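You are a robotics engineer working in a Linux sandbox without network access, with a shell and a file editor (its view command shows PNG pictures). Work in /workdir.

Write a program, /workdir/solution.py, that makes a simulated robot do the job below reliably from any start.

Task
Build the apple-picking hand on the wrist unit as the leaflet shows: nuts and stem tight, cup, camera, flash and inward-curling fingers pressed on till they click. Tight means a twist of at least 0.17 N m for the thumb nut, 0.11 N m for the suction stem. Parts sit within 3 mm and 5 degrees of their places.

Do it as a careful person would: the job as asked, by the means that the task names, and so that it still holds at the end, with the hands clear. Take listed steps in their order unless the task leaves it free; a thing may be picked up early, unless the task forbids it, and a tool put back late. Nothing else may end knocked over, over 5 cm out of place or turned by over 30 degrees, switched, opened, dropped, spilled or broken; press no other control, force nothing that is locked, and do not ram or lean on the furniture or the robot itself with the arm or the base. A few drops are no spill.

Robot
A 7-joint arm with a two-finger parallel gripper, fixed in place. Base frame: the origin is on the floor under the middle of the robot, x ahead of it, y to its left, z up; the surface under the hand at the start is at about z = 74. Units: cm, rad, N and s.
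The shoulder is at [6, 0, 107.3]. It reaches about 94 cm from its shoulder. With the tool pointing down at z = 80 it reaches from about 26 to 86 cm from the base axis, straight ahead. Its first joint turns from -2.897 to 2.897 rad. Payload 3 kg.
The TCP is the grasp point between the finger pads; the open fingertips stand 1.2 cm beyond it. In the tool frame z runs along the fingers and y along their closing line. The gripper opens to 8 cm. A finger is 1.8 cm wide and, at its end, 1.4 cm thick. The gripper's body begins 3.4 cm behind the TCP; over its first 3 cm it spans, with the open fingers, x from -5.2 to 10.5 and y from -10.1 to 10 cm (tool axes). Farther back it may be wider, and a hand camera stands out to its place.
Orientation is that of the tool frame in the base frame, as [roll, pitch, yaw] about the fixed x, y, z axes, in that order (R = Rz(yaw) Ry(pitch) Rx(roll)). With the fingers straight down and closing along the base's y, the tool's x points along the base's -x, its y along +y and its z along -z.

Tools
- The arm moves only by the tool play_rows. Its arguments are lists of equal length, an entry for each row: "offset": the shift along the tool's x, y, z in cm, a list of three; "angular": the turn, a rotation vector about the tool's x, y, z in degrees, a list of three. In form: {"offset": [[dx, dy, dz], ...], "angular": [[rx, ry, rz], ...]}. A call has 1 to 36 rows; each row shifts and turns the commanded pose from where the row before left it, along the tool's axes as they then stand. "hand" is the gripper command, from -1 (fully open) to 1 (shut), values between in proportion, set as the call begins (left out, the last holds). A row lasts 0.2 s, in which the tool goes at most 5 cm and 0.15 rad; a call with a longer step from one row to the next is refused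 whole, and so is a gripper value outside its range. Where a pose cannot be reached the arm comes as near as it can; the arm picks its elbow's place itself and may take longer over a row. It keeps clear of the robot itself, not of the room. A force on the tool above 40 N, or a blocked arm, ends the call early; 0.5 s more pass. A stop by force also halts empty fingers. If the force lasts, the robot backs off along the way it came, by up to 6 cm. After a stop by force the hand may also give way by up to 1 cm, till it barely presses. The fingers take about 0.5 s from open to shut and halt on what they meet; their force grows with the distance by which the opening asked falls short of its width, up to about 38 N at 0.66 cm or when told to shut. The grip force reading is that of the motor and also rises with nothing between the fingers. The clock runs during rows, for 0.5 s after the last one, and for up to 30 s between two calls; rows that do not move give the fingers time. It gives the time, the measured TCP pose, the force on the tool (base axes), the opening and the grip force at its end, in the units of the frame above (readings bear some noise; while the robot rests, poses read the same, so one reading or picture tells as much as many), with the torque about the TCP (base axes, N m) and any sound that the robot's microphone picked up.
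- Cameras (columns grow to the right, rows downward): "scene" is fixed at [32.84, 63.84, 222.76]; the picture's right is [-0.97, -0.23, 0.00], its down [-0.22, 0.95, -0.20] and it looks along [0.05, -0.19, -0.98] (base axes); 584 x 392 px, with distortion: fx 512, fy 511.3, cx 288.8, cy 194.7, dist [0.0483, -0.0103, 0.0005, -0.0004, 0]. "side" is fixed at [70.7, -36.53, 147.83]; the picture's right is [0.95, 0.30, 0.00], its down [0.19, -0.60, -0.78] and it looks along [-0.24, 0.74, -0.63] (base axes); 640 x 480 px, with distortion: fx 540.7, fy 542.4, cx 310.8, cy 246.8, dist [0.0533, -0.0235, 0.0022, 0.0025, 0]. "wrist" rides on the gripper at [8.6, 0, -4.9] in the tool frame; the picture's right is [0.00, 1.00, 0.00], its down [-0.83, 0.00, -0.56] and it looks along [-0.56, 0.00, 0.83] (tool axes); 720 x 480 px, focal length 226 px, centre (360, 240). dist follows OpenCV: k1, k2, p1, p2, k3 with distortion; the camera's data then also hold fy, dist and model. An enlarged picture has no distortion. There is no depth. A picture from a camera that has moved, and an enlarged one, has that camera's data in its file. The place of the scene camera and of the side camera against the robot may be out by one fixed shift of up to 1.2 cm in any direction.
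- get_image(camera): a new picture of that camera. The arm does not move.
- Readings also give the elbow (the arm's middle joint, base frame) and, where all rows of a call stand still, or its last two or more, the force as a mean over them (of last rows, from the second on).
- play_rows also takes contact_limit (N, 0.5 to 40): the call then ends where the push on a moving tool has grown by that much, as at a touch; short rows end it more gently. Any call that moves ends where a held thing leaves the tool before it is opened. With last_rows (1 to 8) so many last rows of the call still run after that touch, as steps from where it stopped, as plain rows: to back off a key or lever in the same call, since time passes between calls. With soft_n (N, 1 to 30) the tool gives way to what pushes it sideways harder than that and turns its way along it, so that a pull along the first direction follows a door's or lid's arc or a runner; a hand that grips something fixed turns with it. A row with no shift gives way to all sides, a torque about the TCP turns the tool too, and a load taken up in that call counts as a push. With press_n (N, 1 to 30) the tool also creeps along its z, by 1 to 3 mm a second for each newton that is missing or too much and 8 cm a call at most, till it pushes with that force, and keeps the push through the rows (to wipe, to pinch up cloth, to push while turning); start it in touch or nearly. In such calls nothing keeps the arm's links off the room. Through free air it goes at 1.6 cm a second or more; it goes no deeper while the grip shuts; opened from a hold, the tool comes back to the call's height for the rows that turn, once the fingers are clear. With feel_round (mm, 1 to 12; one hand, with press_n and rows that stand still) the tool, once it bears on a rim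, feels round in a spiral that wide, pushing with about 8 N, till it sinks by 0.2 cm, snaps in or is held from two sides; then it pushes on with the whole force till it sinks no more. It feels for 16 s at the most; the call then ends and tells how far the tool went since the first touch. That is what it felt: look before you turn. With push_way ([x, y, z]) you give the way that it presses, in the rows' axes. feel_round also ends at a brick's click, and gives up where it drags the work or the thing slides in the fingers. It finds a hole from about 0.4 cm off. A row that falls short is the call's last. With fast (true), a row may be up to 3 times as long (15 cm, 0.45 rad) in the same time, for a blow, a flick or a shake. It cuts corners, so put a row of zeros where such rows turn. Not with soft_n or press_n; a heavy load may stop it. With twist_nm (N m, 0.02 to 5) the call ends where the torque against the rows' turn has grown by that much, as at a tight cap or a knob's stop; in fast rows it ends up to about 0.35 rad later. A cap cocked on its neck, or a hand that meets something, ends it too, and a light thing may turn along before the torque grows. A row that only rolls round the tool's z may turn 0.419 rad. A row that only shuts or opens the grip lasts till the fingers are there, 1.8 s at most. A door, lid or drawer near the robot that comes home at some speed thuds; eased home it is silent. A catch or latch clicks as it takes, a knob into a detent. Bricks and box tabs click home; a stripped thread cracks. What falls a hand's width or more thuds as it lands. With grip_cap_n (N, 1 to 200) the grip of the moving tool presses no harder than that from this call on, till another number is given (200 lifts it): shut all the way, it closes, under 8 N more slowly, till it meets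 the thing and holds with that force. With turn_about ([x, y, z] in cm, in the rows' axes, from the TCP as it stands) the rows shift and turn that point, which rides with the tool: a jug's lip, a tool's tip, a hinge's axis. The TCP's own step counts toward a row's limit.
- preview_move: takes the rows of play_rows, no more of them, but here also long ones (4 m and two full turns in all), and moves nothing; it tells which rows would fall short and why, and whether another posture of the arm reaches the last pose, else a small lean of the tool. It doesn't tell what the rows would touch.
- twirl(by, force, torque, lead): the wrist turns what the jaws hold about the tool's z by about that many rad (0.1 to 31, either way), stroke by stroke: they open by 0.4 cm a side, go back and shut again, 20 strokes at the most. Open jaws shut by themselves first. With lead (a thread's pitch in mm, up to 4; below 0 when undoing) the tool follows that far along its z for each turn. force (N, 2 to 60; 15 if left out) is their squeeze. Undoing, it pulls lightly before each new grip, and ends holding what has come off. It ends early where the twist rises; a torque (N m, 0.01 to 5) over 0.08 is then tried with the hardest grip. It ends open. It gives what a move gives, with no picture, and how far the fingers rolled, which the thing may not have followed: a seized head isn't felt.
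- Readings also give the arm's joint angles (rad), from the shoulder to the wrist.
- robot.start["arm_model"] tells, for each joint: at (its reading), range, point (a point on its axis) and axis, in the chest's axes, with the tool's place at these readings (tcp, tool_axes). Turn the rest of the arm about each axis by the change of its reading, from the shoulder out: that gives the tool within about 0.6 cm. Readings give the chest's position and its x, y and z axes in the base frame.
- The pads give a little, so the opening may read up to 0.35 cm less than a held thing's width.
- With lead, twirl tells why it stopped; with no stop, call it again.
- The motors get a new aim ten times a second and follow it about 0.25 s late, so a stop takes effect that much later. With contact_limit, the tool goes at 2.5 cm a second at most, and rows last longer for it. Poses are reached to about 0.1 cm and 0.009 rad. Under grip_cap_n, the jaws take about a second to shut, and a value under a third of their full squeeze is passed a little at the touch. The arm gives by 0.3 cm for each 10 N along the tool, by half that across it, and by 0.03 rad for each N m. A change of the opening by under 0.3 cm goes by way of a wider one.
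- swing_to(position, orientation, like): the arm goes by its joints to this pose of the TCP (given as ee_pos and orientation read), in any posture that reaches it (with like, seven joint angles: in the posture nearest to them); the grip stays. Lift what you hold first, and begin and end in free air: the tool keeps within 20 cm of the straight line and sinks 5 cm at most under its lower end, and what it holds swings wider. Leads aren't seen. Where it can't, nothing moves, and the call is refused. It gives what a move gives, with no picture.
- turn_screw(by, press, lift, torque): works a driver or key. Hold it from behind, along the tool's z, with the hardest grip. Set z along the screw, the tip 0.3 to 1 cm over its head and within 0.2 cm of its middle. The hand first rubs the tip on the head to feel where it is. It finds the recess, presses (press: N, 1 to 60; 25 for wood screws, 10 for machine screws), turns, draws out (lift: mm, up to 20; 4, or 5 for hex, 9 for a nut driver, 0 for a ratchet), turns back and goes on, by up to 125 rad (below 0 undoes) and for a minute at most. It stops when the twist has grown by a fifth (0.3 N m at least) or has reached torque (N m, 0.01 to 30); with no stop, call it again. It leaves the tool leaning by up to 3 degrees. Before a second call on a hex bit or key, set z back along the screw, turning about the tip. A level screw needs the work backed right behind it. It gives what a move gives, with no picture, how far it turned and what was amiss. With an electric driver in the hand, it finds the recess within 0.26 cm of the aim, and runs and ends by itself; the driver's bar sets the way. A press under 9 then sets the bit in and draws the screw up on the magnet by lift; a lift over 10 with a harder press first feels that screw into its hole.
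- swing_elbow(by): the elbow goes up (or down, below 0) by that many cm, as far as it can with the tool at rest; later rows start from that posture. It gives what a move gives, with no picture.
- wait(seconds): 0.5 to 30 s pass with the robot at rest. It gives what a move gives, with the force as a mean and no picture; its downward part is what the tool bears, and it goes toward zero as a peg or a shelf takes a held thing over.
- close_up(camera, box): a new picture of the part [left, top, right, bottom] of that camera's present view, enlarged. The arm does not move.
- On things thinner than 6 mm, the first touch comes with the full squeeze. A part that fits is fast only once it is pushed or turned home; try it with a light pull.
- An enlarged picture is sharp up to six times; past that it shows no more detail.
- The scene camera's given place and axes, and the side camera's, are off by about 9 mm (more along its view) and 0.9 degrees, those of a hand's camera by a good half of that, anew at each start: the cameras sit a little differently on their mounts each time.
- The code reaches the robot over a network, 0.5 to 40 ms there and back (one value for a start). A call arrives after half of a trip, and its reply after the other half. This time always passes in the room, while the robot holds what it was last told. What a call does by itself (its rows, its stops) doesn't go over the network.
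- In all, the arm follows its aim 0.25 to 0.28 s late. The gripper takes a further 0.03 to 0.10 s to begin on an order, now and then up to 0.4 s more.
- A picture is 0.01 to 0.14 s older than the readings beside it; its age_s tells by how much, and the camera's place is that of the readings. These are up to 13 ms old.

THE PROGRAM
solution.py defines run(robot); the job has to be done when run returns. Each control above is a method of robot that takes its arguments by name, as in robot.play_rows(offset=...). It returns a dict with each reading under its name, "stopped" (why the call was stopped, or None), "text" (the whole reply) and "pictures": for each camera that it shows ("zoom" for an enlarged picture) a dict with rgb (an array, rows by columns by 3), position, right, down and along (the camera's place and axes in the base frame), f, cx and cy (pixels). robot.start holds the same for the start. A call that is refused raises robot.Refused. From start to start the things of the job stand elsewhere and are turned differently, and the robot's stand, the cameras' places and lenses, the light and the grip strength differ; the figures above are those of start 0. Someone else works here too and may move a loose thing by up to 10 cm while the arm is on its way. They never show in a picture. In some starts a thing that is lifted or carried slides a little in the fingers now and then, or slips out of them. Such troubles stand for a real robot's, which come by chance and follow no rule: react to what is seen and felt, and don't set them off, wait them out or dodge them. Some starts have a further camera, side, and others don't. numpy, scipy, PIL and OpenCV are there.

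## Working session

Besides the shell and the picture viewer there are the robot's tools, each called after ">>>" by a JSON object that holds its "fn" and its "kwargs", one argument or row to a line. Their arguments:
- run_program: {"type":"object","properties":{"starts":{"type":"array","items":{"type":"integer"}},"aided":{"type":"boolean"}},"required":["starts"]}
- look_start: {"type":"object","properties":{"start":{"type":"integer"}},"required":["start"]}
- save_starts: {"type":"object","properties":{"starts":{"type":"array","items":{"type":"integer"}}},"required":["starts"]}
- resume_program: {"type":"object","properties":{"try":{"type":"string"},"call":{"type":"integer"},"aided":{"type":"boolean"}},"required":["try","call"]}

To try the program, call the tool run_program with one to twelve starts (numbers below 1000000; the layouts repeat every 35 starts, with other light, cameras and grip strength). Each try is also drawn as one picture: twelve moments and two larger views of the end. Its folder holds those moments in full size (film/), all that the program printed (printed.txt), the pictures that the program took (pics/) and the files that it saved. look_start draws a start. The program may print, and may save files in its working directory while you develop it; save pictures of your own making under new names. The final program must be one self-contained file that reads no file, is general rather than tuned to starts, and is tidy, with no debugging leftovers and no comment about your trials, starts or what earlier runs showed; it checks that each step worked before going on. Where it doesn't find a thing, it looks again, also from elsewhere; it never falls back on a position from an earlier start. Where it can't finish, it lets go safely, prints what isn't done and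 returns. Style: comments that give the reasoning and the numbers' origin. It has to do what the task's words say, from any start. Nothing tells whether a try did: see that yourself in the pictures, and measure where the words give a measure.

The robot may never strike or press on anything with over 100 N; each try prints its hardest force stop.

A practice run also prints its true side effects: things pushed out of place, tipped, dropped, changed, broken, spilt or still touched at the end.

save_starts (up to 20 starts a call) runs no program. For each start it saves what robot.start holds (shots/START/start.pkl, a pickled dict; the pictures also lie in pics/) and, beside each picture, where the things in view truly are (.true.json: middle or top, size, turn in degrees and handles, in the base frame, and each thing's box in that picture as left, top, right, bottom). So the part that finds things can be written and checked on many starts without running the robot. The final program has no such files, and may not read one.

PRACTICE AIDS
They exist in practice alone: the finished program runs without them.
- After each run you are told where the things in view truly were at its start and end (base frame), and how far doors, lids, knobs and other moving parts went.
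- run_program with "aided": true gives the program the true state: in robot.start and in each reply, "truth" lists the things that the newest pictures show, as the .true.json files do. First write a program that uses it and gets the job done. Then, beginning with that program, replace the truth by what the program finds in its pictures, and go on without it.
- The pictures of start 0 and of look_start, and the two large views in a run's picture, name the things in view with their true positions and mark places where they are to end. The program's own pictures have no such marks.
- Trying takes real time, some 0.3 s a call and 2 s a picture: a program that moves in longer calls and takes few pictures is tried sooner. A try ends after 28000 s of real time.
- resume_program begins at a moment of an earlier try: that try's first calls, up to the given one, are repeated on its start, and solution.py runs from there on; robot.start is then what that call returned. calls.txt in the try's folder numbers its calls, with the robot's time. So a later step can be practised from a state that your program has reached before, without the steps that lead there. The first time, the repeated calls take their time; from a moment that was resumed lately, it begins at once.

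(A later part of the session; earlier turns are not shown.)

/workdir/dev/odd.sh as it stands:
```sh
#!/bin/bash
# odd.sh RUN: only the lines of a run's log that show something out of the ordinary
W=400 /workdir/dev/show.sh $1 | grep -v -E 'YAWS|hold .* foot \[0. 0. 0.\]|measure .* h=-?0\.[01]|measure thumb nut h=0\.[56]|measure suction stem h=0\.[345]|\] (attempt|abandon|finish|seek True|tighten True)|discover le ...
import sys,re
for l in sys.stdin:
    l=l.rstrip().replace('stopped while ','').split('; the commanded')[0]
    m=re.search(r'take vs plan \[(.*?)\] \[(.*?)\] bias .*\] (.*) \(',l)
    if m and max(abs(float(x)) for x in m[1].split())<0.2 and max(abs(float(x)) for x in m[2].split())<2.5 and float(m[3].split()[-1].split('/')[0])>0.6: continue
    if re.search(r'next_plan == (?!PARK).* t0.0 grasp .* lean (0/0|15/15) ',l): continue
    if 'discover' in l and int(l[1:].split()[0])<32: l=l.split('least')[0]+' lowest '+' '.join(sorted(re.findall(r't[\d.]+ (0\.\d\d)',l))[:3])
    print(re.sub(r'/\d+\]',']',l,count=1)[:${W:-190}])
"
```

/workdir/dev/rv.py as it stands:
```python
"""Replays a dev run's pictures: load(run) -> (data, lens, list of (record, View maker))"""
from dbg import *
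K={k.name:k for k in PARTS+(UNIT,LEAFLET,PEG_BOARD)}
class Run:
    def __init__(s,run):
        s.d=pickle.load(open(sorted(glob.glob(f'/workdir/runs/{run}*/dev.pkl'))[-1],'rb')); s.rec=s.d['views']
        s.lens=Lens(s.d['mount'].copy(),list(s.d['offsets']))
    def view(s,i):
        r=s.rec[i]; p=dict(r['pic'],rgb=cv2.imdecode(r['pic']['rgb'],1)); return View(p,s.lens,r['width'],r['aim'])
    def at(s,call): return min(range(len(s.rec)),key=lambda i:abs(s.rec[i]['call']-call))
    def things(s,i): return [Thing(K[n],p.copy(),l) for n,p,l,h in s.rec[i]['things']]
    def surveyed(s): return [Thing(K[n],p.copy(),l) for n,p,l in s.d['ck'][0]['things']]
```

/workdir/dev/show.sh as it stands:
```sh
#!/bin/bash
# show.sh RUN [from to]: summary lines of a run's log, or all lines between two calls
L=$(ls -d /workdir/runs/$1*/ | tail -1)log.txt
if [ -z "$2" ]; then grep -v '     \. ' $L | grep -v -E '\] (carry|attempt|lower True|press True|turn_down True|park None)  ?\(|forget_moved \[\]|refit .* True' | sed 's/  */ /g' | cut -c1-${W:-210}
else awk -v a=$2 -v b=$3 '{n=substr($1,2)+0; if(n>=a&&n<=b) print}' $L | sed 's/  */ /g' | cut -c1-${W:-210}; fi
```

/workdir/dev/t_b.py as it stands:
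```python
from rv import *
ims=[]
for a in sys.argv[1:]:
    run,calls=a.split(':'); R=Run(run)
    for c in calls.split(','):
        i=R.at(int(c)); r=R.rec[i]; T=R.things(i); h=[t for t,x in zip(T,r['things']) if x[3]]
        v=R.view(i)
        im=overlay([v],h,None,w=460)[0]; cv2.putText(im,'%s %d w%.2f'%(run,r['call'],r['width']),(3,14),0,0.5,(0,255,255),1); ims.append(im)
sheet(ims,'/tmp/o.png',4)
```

```bash
cd /workdir; W=170 dev/odd.sh 015_start3 2>/dev/null | awk '!s[substr($0,index($0,"]"),60)]++' | head -50
```

```text
[26 38] discover  lowest 0.67 0.70 0.73
[26 38] survey unit [51.62 44.59 74.04] -44.98 mount [-0.17 0.11 -0.75] [-3.76 3.66 3.36] missing [] (236s)
[41 92] DROPPED drive gear from [-3.27 3.14 12.59] y120.0 t0.2 to ['[-0.51 3.74 7.26] y-114.0 t156']
[73 131] rummage drive gear True [-0.91 3.75 6.56] y19.4 t25.3 0.61/5.8 0.61/5.8 0.34/5.1 0.34/5.0 0.32/4.0 0.37/5.5 0.37/5.6 0.60/5.7 0.57/5.6 0.61/5.7 (12s)
[73 131] next_plan == drive gear from [-0.91 3.75 6.56] y19.4 t25.3 grasp [0.39 0. 2.25] lean 14/15 cost 2.0+2.7+2.0 open 5.3 laden 1 to [0. 0. 6.2] y90.0 t0.0 (4s)
[83 176] take vs plan [-0.15 -0.02 -0.19] [ 2.35 -2.41 -6.55] bias [-0. 0. -0.01] [-0. -0.3 0. ] 0.60/0.9 0.58/0.9 0.60/0.9 (1s)
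[90 184] carry REPLAN drive gear from [-0.06 -0.07 12.13] y179.9 t0.2 grasp [ 0.28 -0.03 2.09] lean -1/17 cost 0.0+0.0+2.2 open 0.0 laden 0 to [0. 0. 6.2] y-180.0 t0.0 (1
[155 280] lower False (0s)
[161 287] hold knuckle block foot [ 0. -0. -0.02] turn [ 0. 3.04 -0. ] 0.52/0.9 0.78/1.0
[190 330] hold knuckle block foot [ 0.14 -0. 0.19] turn [0. 3.76 0. ] 0.70/0.6 0.75/0.6
[201 346] next_plan == three-armed cover from [-28.01 17.45 0. ] y59.4 t0.0 grasp [ 0.42 -0.42 2.49] lean 30/30 cost 0.9+3.9+2.4 open 4.3 laden 1 to [0. 0. 7.45] y150.0 t
[239 410] DROPPED thumb nut from [-3.91 6.01 12.41] y164.7 t0.3 to ['[-8.85 11.95 1.16] y-174.0 t90', '[31.03 15.75 1.16] y56.0 t0', '[27.84 -6.94 1.16] y-82.0 t0']
[241 414] discover least 0.58 mb nut [-9.88 12.72 1.21] y-38.0 t90.0 0.79 (1s)
[447 682] tighten 0.21 (1s)
[450 686] next_plan == thumb nut from [30.95 15.8 0. ] y45.0 t0.0 grasp [0.15 0. 2.06] lean 30/30 cost 0.1+3.8+2.3 open 4.0 laden 1 to [-4.16 2.4 8.63] y165.0 t0.0 (13s)
[459 707] take TROUBLE reaching in: the arm falls short
[459 707] next_plan == thumb nut from [30.94 15.81 0. ] y-135.0 t0.0 grasp [0.15 0. 2.06] lean 30/30 cost 0.1+4.9+2.3 open 4.0 laden 1 to [-4.16 2.4 8.63] y165.0 t0.0 (14
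[468 726] next_plan == thumb nut from [30.98 15.75 0. ] y-105.0 t0.0 grasp [-0.45 0. 2.58] lean 30/30 cost 0.4+4.5+2.4 open 4.0 laden 1 to [-4.16 2.4 8.63] y-180.0 t0.0 (
[482 766] hold thumb nut foot [-0.02 -0. -0.02] turn [ 0. -1.89 0. ] 0.60/1.0 0.80/1.0
[682 1019] next_plan TROUBLE no thumb nut can be reached
[682 1019] GAVE UP thumb nut
[699 1068] take TROUBLE reaching in: stopped in row 12: the force on the tool changed by as much as was asked
[710 1084] take vs plan [ 0.02 -0.01 0.21] [0. 0. 0.] bias [ 0.2 -0. -0.16] [-0. -0.39 -0. ] 0.75/1.0 0.83/1.0 (1s)
[748 1148] tighten 0.17250000000000001 (0s)
[849 1300] DROPPED curved finger from [ 1.15 5.92 12.64] y89.7 t0.2 to ['[ 6.7 13.92 0.96] y134.0 t91', '[ 20.13 -18.75 5.36] y-94.0 t0', '[ 10.16 -15.71 5.36] y47.0 t0']
[851 1305] discover least 0.58 finger [6.62 8.56 1.07] y178.9 t89.6 0.70 (5s)
[851 1305] next_plan == PARK curved finger from [6.62 8.56 1.07] y178.9 t89.6 grasp [0.84 0.9 5. ] lean 1/0 cost 2.3+1.6+0.2 open 2.6 laden 1 to [-26.85 -3.81 0.99] y165.
[863 1333] carry TROUBLE travelling: stopped in row 3: the held thing left the tool
[865 1339] discover least 0.58 finger [-4.94 9.69 0.85] y50.7 t86.3 0.74 (4s)
[865 1339] next_plan == PARK curved finger from [-4.94 9.69 0.85] y50.7 t86.3 grasp [-0.7 0. 9.4] lean 4/4 cost 0.3+2.7+0.3 open 3.4 laden 1 to [-20.78 -1.28 0.99] y150.0
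[911 1412] measure curved finger h=0.25 [0.08 4.57 8.45] y88.1 t0.0 d=[ 0.06 -0.04 0.25] 0.66/0.8 0.65/0.8 0.36/0.9 (0s)
[911 1412] next_plan == PARK curved finger from [-20.79 -1.21 0.99] y150.2 t85.9 grasp [-0.4 0. 9.4] lean 4/4 cost 0.2+0.3+0.3 open 3.4 laden 1 to [-20.78 -4.11 0.99] y15
[934 1450] next_plan == PARK curved finger from [-20.79 -4.09 0.99] y149.7 t85.9 grasp [-0.32 0. 9.7 ] lean 26/60 cost 0.2+3.5+4.0 open 3.4 laden 1 to [-25.45 -4.23 0. ] 
[949 1470] discover least 0.58 finger [-26.72 -0.56 0.78] y100.5 t85.6 0.77 (3s)
[949 1470] next_plan == PARK curved finger from [-26.72 -0.56 0.78] y100.5 t85.6 grasp [-0.7 0. 9.4] lean 6/4 cost 0.3+1.1+0.3 open 3.4 laden 1 to [-22.19 -2.69 0.99] y15
[959 1493] take vs plan [ 0.14 -0.17 -0.46] [-2.55 0.41 -0.94] bias [0. 0. 0.] [ 0. -0. 0.] 0.89/1.0 0.89/1.0 (1s)
[967 1509] carry REPLAN PARK curved finger from [-20.76 -4.29 3.15] y152.9 t86.0 grasp [-0.3 0.02 9.54] lean -1/5 cost 0.0+0.0+0.3 open 0.0 laden 0 to [-20.78 -4.11 0.99]
[975 1518] next_plan == PARK curved finger from [-20.64 -4.05 0.99] y150.4 t85.9 grasp [-0.32 0. 9.7 ] lean 26/60 cost 0.2+3.5+4.0 open 3.4 laden 1 to [-25.45 -4.23 0. ] 
```

```bash
cd /workdir; W=170 dev/odd.sh 015_start13 2>/dev/null | awk '!s[substr($0,index($0,"]"),50)]++' | head -50
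```

```text
[26 36] discover  lowest 0.71 0.71 0.76
[26 36] survey unit [ 44.55 -44.53 73.97] -134.97 mount [ 0.1 -0.24 0.72] [ 7.31 -2.25 -4.89] missing [] (124s)
[87 158] DROPPED knuckle block from [ 2.13 -4.33 12.47] y-149.9 t0.2 to ['[0.02 3.77 7.73] y-45.0 t0', '[ 3.55 -8.54 1.93] y-137.0 t0', '[-43.06 -18.91 1.93] y33.0 t0']
[89 162] discover least 0.58 block [ 3.5 -8.53 0. ] y-1.8 t0.0 0.78 (1s)
[89 162] next_plan == PARK curved finger from [ 3.38 -10.31 0. ] y-177.3 t0.0 grasp [0.2 0. 9.4] lean 0/0 cost 0.0+0.5+0.0 open 3.4 laden 1 to [ 29.69 -17. 0. ] y90.0 t0.
[91 182] refit flash head False [0. 0. 0.] 0.0 0.77/0.8 0.74/1.0 0.11/1.0 0.24/1.0
[91 182] refit curved finger False [0. 0. 0.] 0.0 0.14/1.0 0.17/0.9
[91 182] forget_moved ['flash head', 'curved finger'] 0.00/0.0 0.79/1.0 (0s)
[93 186] discover least 0.58 h head [ 8.25 -10.86 0. ] y135.0 t0.0 0.87; finger [ 2.91 -11.05 0. ] y163.8 t0.0 0.78 (2s)
[93 186] take TROUBLE a flash head and a curved finger had to be found again
[93 186] next_plan == PARK curved finger from [ 2.91 -11.05 0. ] y163.8 t0.0 grasp [0.2 0. 9.4] lean 0/0 cost 0.0+0.5+0.0 open 3.4 laden 1 to [ 29.69 -17. 0. ] y90.0 t0.0
[115 232] next_plan == PARK knuckle block from [ 3.5 -8.53 0. ] y-1.8 t0.0 grasp [1.19 0. 2.95] lean 15/15 cost 1.0+11.9+1.5 open 3.5 laden 1 to [-35.36 -5.64 0. ] y180.0
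[129 255] take TROUBLE lifting: stopped in row 1: the force on the tool changed by as much as was asked
[129 255] next_plan == PARK knuckle block from [ 3.81 -8.67 -0.02] y-24.3 t1.1 grasp [0.8 0. 3. ] lean 1/0 cost 1.5+10.4+0.0 open 3.5 laden 1 to [-35.36 -5.64 0. ] y-15.0
[140 274] take vs plan [ 0.51 0.03 -0.05] [-0. -0.02 0.77] bias [ 0.01 0. -0.07] [ 0. -1.61 0. ] 0.77/1.0 0.78/1.0 (1s)
[148 292] carry REPLAN PARK knuckle block from [-35.42 -5.58 2.2 ] y-14.7 t0.3 grasp [0.28 0.03 2.95] lean -1/0 cost 0.0+0.0+0.0 open 0.0 laden 0 to [-35.36 -5.64 0. ] y-
[330 560] tighten 0.21750000000000003 (0s)
[430 715] tighten 0.215 (0s)
[522 861] tighten 0.25 (0s)
[585 956] tighten 0.17 (0s)
[603 984] DROPPED suction cup from [-3.79 -6.35 12.54] y135.3 t0.2 to ['[ -5.29 -10.44 1.43] y-105.0 t180']
[606 987] discover least 0.58 on cup [ -5.28 -10.39 2.93] y-45.0 t0.0 0.87 (0s)
[606 987] next_plan TROUBLE no suction cup can be reached
[606 987] GAVE UP suction cup
[606 987] next_plan == PARK fruit camera from [ 0.11 12.17 0. ] y164.7 t0.0 grasp [0. 0. 2.] lean 0/0 cost 0.0+0.3+0.0 open 4.1 laden 1 to [-25.45 4.26 0. ] y-120.0 t0.0 
[718 1176] hold curved finger foot [0.04 0. 0.08] turn [-0. 0.38 -0. ] 0.52/1.0 0.44/0.9 0.54/1.0 0.33/1.0 0.37/1.0 0.33/1.0 0.39/1.0 0.33/1.0 0.40/1.0 0.27/1.0 0.36/1.0 
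[727 1192] next_plan == curved finger from [32.71 17.8 0. ] y25.8 t0.0 grasp [-0.1 0. 9.92] lean 30/30 cost 0.2+3.3+2.7 open 3.4 laden 1 to [ 4.02 -2.31 8.2 ] y-30.0 t0.0
[742 1212] DROPPED curved finger from [-1.45 6.59 20.41] y-29.9 t0.1 to ['[-4.02 -2.24 13.63] y74.0 t0', '[-2.66 15.22 1.23] y136.0 t87', '[-0.05 4.54 13.63] y-44.0 t0']
[744 1215] discover least 0.58 finger [-2.31 9.19 2.33] y4.1 t89.8 0.86 (8s)
[744 1215] next_plan == PARK curved finger from [-2.31 9.19 2.33] y4.1 t89.8 grasp [1.48 0. 5.96] lean 16/12 cost 1.2+4.4+1.4 open 3.4 laden 1 to [-20.77 1.55 0.99] y-30.
[748 1233] take TROUBLE the curved finger has shifted
[748 1233] next_plan == PARK curved finger from [-2.64 9.69 2.33] y3.7 t89.8 grasp [2.1 0. 8.1] lean 5/3 cost 2.1+2.5+0.2 open 3.4 laden 1 to [-20.77 1.55 0.99] y-30.0 t8
[759 1252] take TROUBLE the jaws did not close on the curved finger
[759 1252] next_plan == PARK curved finger from [-2.4 9.83 2.33] y3.5 t89.8 grasp [2.1 0. 8.1] lean 5/3 cost 2.1+5.4+0.2 open 3.4 laden 1 to [-20.77 1.55 0.99] y-30.0 t87
[770 1269] next_plan == PARK curved finger from [-2.35 9.81 2.33] y3.3 t89.8 grasp [2.1 0. 8.1] lean 5/3 cost 2.1+8.4+0.2 open 3.4 laden 1 to [-20.77 1.55 0.99] y-30.0 t8
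[781 1286] next_plan == PARK curved finger from [-2.36 9.83 2.33] y3.4 t89.8 grasp [2.1 0. 8.1] lean 5/3 cost 2.1+11.4+0.2 open 3.4 laden 1 to [-20.77 1.55 0.99] y-30.0 t
[792 1304] next_plan == PARK curved finger from [-2.38 9.82 2.33] y3.2 t89.8 grasp [2.1 0. 8.1] lean 5/3 cost 2.1+14.4+0.2 open 3.4 laden 1 to [-20.77 1.55 0.99] y-30.0 t
[803 1322] next_plan == PARK curved finger from [-2.37 9.82 2.33] y3.1 t89.8 grasp [2.1 0. 8.1] lean 5/3 cost 2.1+17.4+0.2 open 3.4 laden 1 to [-20.77 1.55 0.99] y-30.0 t
[814 1340] next_plan == PARK curved finger from [-2.39 9.8 2.33] y3.3 t89.8 grasp [2.1 0. 8.1] lean 5/3 cost 2.1+20.5+0.2 open 3.4 laden 1 to [-20.77 1.55 0.99] y-30.0 t8
[825 1359] next_plan == PARK curved finger from [-2.38 9.8 2.33] y3.2 t89.8 grasp [2.1 0. 8.1] lean 5/3 cost 2.1+23.5+0.2 open 3.4 laden 1 to [-20.77 1.55 0.99] y-30.0 t8
[847 1395] next_plan TROUBLE no curved finger can be reached
[847 1395] GAVE UP curved finger
```

```bash
cd /workdir; dev/show.sh 015_start3 450 469 | cut -c1-170 | sed 's/. play //' | grep -v -E 'forget|attempt' | head -14; echo; dev/show.sh 015_start3 690 700 | sed 's/. play //'| cut -c1-170; echo;  dev/show.sh 015_start3 895 912 | sed 's/. play //'| cut -c1-170; echo; dev/show.sh 015_start3 934 950 | sed 's/. play //'| cut -c1-170; cd dev; python3 t_b.py 015_start13:744,750,757 015_start3:948
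```

```text
[450 686/1751] measure thumb nut h=0.07 [4.19 2.35 8.03] y162.9 t0.0 d=[-0.01 -0.06 0. ] 0.79/1.0 (0s)
[450 686/1770] next_plan == thumb nut from [30.95 15.8 0. ] y45.0 t0.0 grasp [0.15 0. 2.06] lean 30/30 cost 0.1+3.8+2.3 open 4.0 laden 1 to [-4.16 2.4 8.63] y165.0 t0.0 (
[451 686/1779] offs=12 hand=-0.01 -> [ 9.99 5.15 14.39] y107.8 t6.5 F [-0.2 0. 0.7] Tz 0.00 w 4.06 q7 2.07 
[453 701/1781] offs=9 cont=5 -> [10.05 5.14 14.4 ] y107.8 t6.5 F [-0.7 0. -0.6] Tz 0.01 w 4.06 q7 2.07 
[454 702/1783] refit thumb nut True [0.01 0.01 0. ] 0.0 0.76/1.0
[455 702/1784] offs=9 cont=5 -> [10.06 5.16 14.35] y107.8 t6.4 F [-0.4 -0.1 0.4] Tz 0.00 w 4.06 q7 2.07 
[456 703/1784] offs=12 cont=5 -> [10.05 5.15 14.35] y107.8 t6.4 F [-0.6 0.3 -0.2] Tz 0.01 w 4.06 q7 2.07 
[457 704/1785] offs=14 cont=5 -> [10.15 5.15 14.23] y107.3 t6.7 F [-1.1 -0.3 0.3] Tz 0.00 w 4.06 q7 2.07 
[458 704/1786] offs=4 hand=-0.01 -> [10.16 5.15 14.22] y107.3 t6.7 F [-0.24 0.08 -0.01] Tz -0.01 w 4.06 q7 2.07 
[459 706/1787] offs=9 -> [10.16 5.16 14.22] y107.4 t6.7 F [0.1 0.5 0.4] Tz -0.01 w 4.06 q7 2.07 
[459 707/1787] take TROUBLE stopped while reaching in: the arm falls short
[459 707/1806] next_plan == thumb nut from [30.94 15.81 0. ] y-135.0 t0.0 grasp [0.15 0. 2.06] lean 30/30 cost 0.1+4.9+2.3 open 4.0 laden 1 to [-4.16 2.4 8.63] y165.0 t0.
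[460 707/1813] offs=7 hand=-0.01 -> [10.88 5.47 14.35] y106.9 t7.4 F [ 1.5 0.3 -0.5] Tz -0.02 w 4.06 q7 2.07 
[462 721/1815] offs=6 cont=5 -> [11.06 5.56 14.21] y106.9 t7.4 F [ 0.1 -0.1 -0.6] Tz 0.04 w 4.06 q7 2.07 

[690 1053/2620] offs=4 hand=0.01 -> [-5.73 4.3 13.63] y119.2 t2.2 F [ 0.13 -0.02 0.16] Tz 0.02 w 3.90 q7 2.07 
[691 1054/2621] offs=6 -> [-5.74 4.29 13.63] y119.2 t2.2 F [ 0.1 -0.3 0.3] Tz -0.03 w 3.90 q7 2.07 
[691 1055/2621] take TROUBLE stopped while reaching in: the arm falls short
[691 1055/2621] attempt TROUBLE stopped while reaching in: the arm falls short
[691 1055/2623] next_plan == suction stem from [-13.69 15.23 0. ] y-105.0 t0.0 grasp [-0.23 0. 2.07] lean 15/15 cost 0.3+1.5+1.6 open 4.0 laden 1 to [ 0. 0. 10.05] y150.0
[692 1055/2626] offs=24 hand=0.01 -> [-5.74 4.29 13.63] y119.2 t2.2 F [-0.5 -0.1 -0.4] Tz -0.01 w 3.90 q7 2.07 
[693 1058/2627] forget_moved [] 0.66/1.0 0.58/0.4 0.84/1.0 (0s)
[694 1058/2628] offs=23 cont=5 -> [-5.73 4.3 13.63] y119.2 t2.2 F [ 0.9 0. -0.1] Tz 0.02 w 3.90 q7 2.07 
[695 1059/2630] refit suction stem True [-0.01 -0. 0. ] 0.0 0.81/0.4
[696 1059/2631] offs=23 cont=5 -> [-5.73 4.3 13.63] y119.2 t2.2 F [-0.5 -1. 0.1] Tz 0.02 w 3.90 q7 2.07 
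[697 1060/2635] offs=16 cont=5 -> [-10.42 10.42 7. ] y-157.2 t11.5 F [-1.3 -0.4 0. ] Tz -0.22 w 3.90 q7 0.75 STOP stopped in row 12: contact 
[698 1065/2638] offs=4 hand=0.01 -> [-10.45 10.5 7.01] y-157.3 t11.5 F [-1.73 1.28 0.08] Tz -0.24 w 3.90 q7 0.75 
[699 1067/2640] offs=12 -> [-11.83 11.32 6.84] y-140.7 t13.3 F [-4.9 9.2 -0.4] Tz -0.59 w 3.90 q7 0.48 STOP stopped in row 3: the force on the tool passed its limit at 52
[699 1068/2640] take TROUBLE stopped while reaching in: stopped in row 12: the force on the tool changed by as much as was asked; the commanded pose now lies on the row's
[699 1068/2640] attempt TROUBLE stopped while reaching in: stopped in row 12: the force on the tool changed by as much as was asked; the commanded pose now lies on the ro
[699 1068/2641] next_plan == suction stem from [-13.69 15.22 0. ] y120.0 t0.0 grasp [-0.23 0. 2.07] lean 15/15 cost 0.3+1.6+1.6 open 4.0 laden 1 to [ 0. 0. 10.05] y150.0 
[700 1068/2646] offs=3 -> [-11.7 11.21 14.35] y-143.3 t13.6 F [ 0.1 0.2 -0.3] Tz 0.01 w 3.90 q7 0.53 

[895 1388/3152] offs=1 cont=5 -> [ 10.19 -15.54 9.4 ] y-89.0 t0.3 F [ 0. -0.2 -0.6] Tz 0.00 w 3.34 q7 -0.88 
[896 1389/3155] offs=4 grip=200 hand=1.0 -> [ 10.19 -15.54 9.41] y-89.0 t0.2 F [-0.04 -0.01 0.23] Tz 0.02 w 1.77 q7 -0.87 
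[898 1391/3161] offs=1 cont=5 -> [ 10.14 -15.46 13.51] y-88.9 t0.2 F [ 0.1 0.7 -1. ] Tz -0.01 w 1.77 q7 -0.80 
[898 1393/3161] take vs plan [-0.11 0.05 0.01] [ 0. 0. -0.74] bias [ 0.13 -0. -0.11] [-0. 1.1 -0. ] 0.77/1.0 0.75/1.0 (1s)
[899 1393/3164] offs=4 -> [ 10.05 -15.54 21.83] y-89.0 t0.3 F [0.1 0. 0.5] Tz 0.01 w 1.77 q7 -0.69 
[900 1395/3168] offs=7 -> [-0. 4.56 25.66] y-90.8 t0.1 F [-0.4 0.1 -1.1] Tz 0.02 w 1.77 q7 -0.40 
[901 1397/3173] offs=2 cont=5 -> [ 0.02 4.52 20.52] y-90.8 t0.2 F [ 0.4 -1. 0.3] Tz 0.03 w 1.77 q7 -0.43 
[902 1400/3175] hold curved finger foot [0. 0. 0.] turn [0. 0. 0.] 0.78/0.9
[902 1400/3175] carry (0s)
[903 1400/3177] offs=1 cont=5 -> [ 0.09 4.75 20.13] y-90.8 t0.1 F [-0.3 0.1 -0.2] Tz -0.02 w 1.77 q7 -0.43 
[904 1401/3179] offs=1 cont=5 -> [ 0.11 4.66 19.67] y-90.8 t0.2 F [ 0.4 -0.7 0.3] Tz -0.03 w 1.77 q7 -0.43 
[905 1401/3180] offs=1 cont=5 -> [ 0.12 4.68 19.28] y-90.8 t0.2 F [ 0.4 0. -0.3] Tz -0.01 w 1.77 q7 -0.43 
[906 1402/3186] offs=14 cont=4 -> [ 0.09 4.78 17.67] y-90.8 t0.0 F [-0.2 0.8 -1.1] Tz -0.01 w 1.77 q7 -0.44 snap STOP stopped in row 14: contact 
[906 1405/3186] lower True (0s)
[907 1405/3189] offs=5 pres=10 -> [ 0.1 4.9 17.61] y-90.8 t0.2 F [-1.45 -0.87 8.26] Tz 0.01 w 1.77 q7 -0.43 
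[907 1407/3189] press True (0s)
[908 1407/3191] offs=1 -> [ 0.09 4.87 17.61] y-90.7 t0.3 F [ 0.4 -0.3 5.5] Tz -0.02 w 1.77 q7 -0.43 
[909 1408/3193] offs=4 hand=0.16 -> [ 0.09 4.85 17.62] y-90.7 t0.3 F [-0.12 0.05 0.09] Tz 0.02 w 3.38 q7 -0.43 
[910 1410/3195] offs=1 cont=5 -> [ 0.16 4.85 21.36] y-90.7 t0.3 F [0.2 0.2 0.7] Tz 0.01 w 3.38 q7 -0.41 
[911 1412/3197] measure curved finger h=0.25 [0.08 4.57 8.45] y88.1 t0.0 d=[ 0.06 -0.04 0.25] 0.66/0.8 0.65/0.8 0.36/0.9 (0s)
[911 1412/3197] attempt (1s)
[911 1412/3204] next_plan == PARK curved finger from [-20.79 -1.21 0.99] y150.2 t85.9 grasp [-0.4 0. 9.4] lean 4/4 cost 0.2+0.3+0.3 open 3.4 laden 1 to [-20.78 -4.11 0.99
[912 1412/3210] offs=1 -> [ 0.15 4.85 21.78] y-90.7 t0.3 F [-0.5 -0.9 -0.3] Tz 0.01 w 3.38 q7 -0.41 

[934 1450/3256] refit curved finger True [0.01 0.02 0. ] 0.3 0.85/1.0
[934 1450/3256] park None (0s)
[934 1450/3256] attempt (8s)
[934 1450/3257] next_plan == PARK curved finger from [-20.79 -4.09 0.99] y149.7 t85.9 grasp [-0.32 0. 9.7 ] lean 26/60 cost 0.2+3.5+4.0 open 3.4 laden 1 to [-25.45 -4.23 
[935 1450/3259] offs=3 -> [-28.95 0.55 13.57] y-29.5 t4.1 F [-0.4 -0.6 -0.6] Tz -0.01 w 3.36 q7 -1.04 
[936 1452/3260] offs=5 hand=0.16 -> [-30.57 1.63 13.69] y-30.5 t26.0 F [ 0.8 -0.7 -0.2] Tz -0.01 w 3.36 q7 -0.71 
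[937 1454/3262] forget_moved [] 0.80/1.0 (0s)
[938 1454/3265] offs=2 cont=5 -> [-30.76 1.68 5.78] y-30.4 t25.9 F [-0.9 0.2 -0.3] Tz 0.04 w 3.36 q7 -0.67 
[939 1458/3267] refit curved finger True [-0.02 0.06 0. ] 0.4 0.83/1.0
[940 1458/3268] offs=1 cont=5 -> [-30.14 1.27 4.31] y-29.9 t25.9 F [0.3 0.1 0.6] Tz -0.01 w 3.36 q7 -0.70 
[941 1459/3268] offs=1 cont=5 -> [-29.76 0.98 3.15] y-29.9 t25.9 F [0.6 0.3 1.1] Tz 0.03 w 3.36 q7 -0.72 
[942 1460/3269] offs=1 cont=5 -> [-29.17 0.84 1.97] y-29.9 t25.9 F [ 0. 0.4 -0.1] Tz -0.01 w 3.36 q7 -0.73 
[943 1461/3272] offs=4 grip=200 hand=1.0 -> [-29.19 0.82 1.96] y-29.9 t25.9 F [-0.06 -0.2 0.32] Tz 0.02 w 1.76 q7 -0.73 
[945 1463/3279] offs=1 cont=5 -> [-29.22 0.86 5.92] y-29.9 t25.9 F [-0.3 -0.1 -0.3] Tz 0.00 w 1.76 q7 -0.75 
[945 1465/3279] take vs plan [ 0.09 -0.03 -0.09] [-0.18 0.53 0.19] bias [-0. 0. 0.] [-0. 0.01 0. ] 0.86/1.0 0.86/1.0 (1s)
[946 1465/3282] offs=4 -> [-29.13 0.79 14.47] y-29.9 t25.9 F [-0.1 0.1 -0.5] Tz 0.02 w 0.02 q7 -0.78 thud 
[947 1467/3284] offs=15 -> [-28.52 0.47 15.15] y-22.3 t23.0 F [1.4 0.3 0.9] Tz -0.06 w 0.02 q7 -0.92 STOP stopped in row 3: the held thing left the tool 
[947 1468/3284] carry TROUBLE stopped while travelling: stopped in row 3: the held thing left the tool; the commanded pose is now the measured one
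[947 1468/3284] attempt TROUBLE stopped while travelling: stopped in row 3: the held thing left the tool; the commanded pose is now the measured one
[948 1468/3286] offs=7 hand=-1.0 -> [-23.46 -5.01 20.38] y-69.2 t20.2 F [-0.2 -0.8 -0.6] Tz 0.00 w 8.01 q7 -0.34 
[949 1470/3291] discover least 0.58 finger [-26.72 -0.56 0.78] y100.5 t85.6 0.77 (3s)
[949 1470/3291] seek True (3s)
[949 1470/3291] abandon None (3s)
[949 1470/3297] next_plan == PARK curved finger from [-26.72 -0.56 0.78] y100.5 t85.6 grasp [-0.7 0. 9.4] lean 6/4 cost 0.3+1.1+0.3 open 3.4 laden 1 to [-22.19 -2.69 0.99
[950 1470/3306] offs=8 hand=0.16 -> [-34.58 4.58 14.12] y-34.3 t6.1 F [ 0.1 -0.2 0.5] Tz 0.02 w 3.39 q7 -0.83 
```

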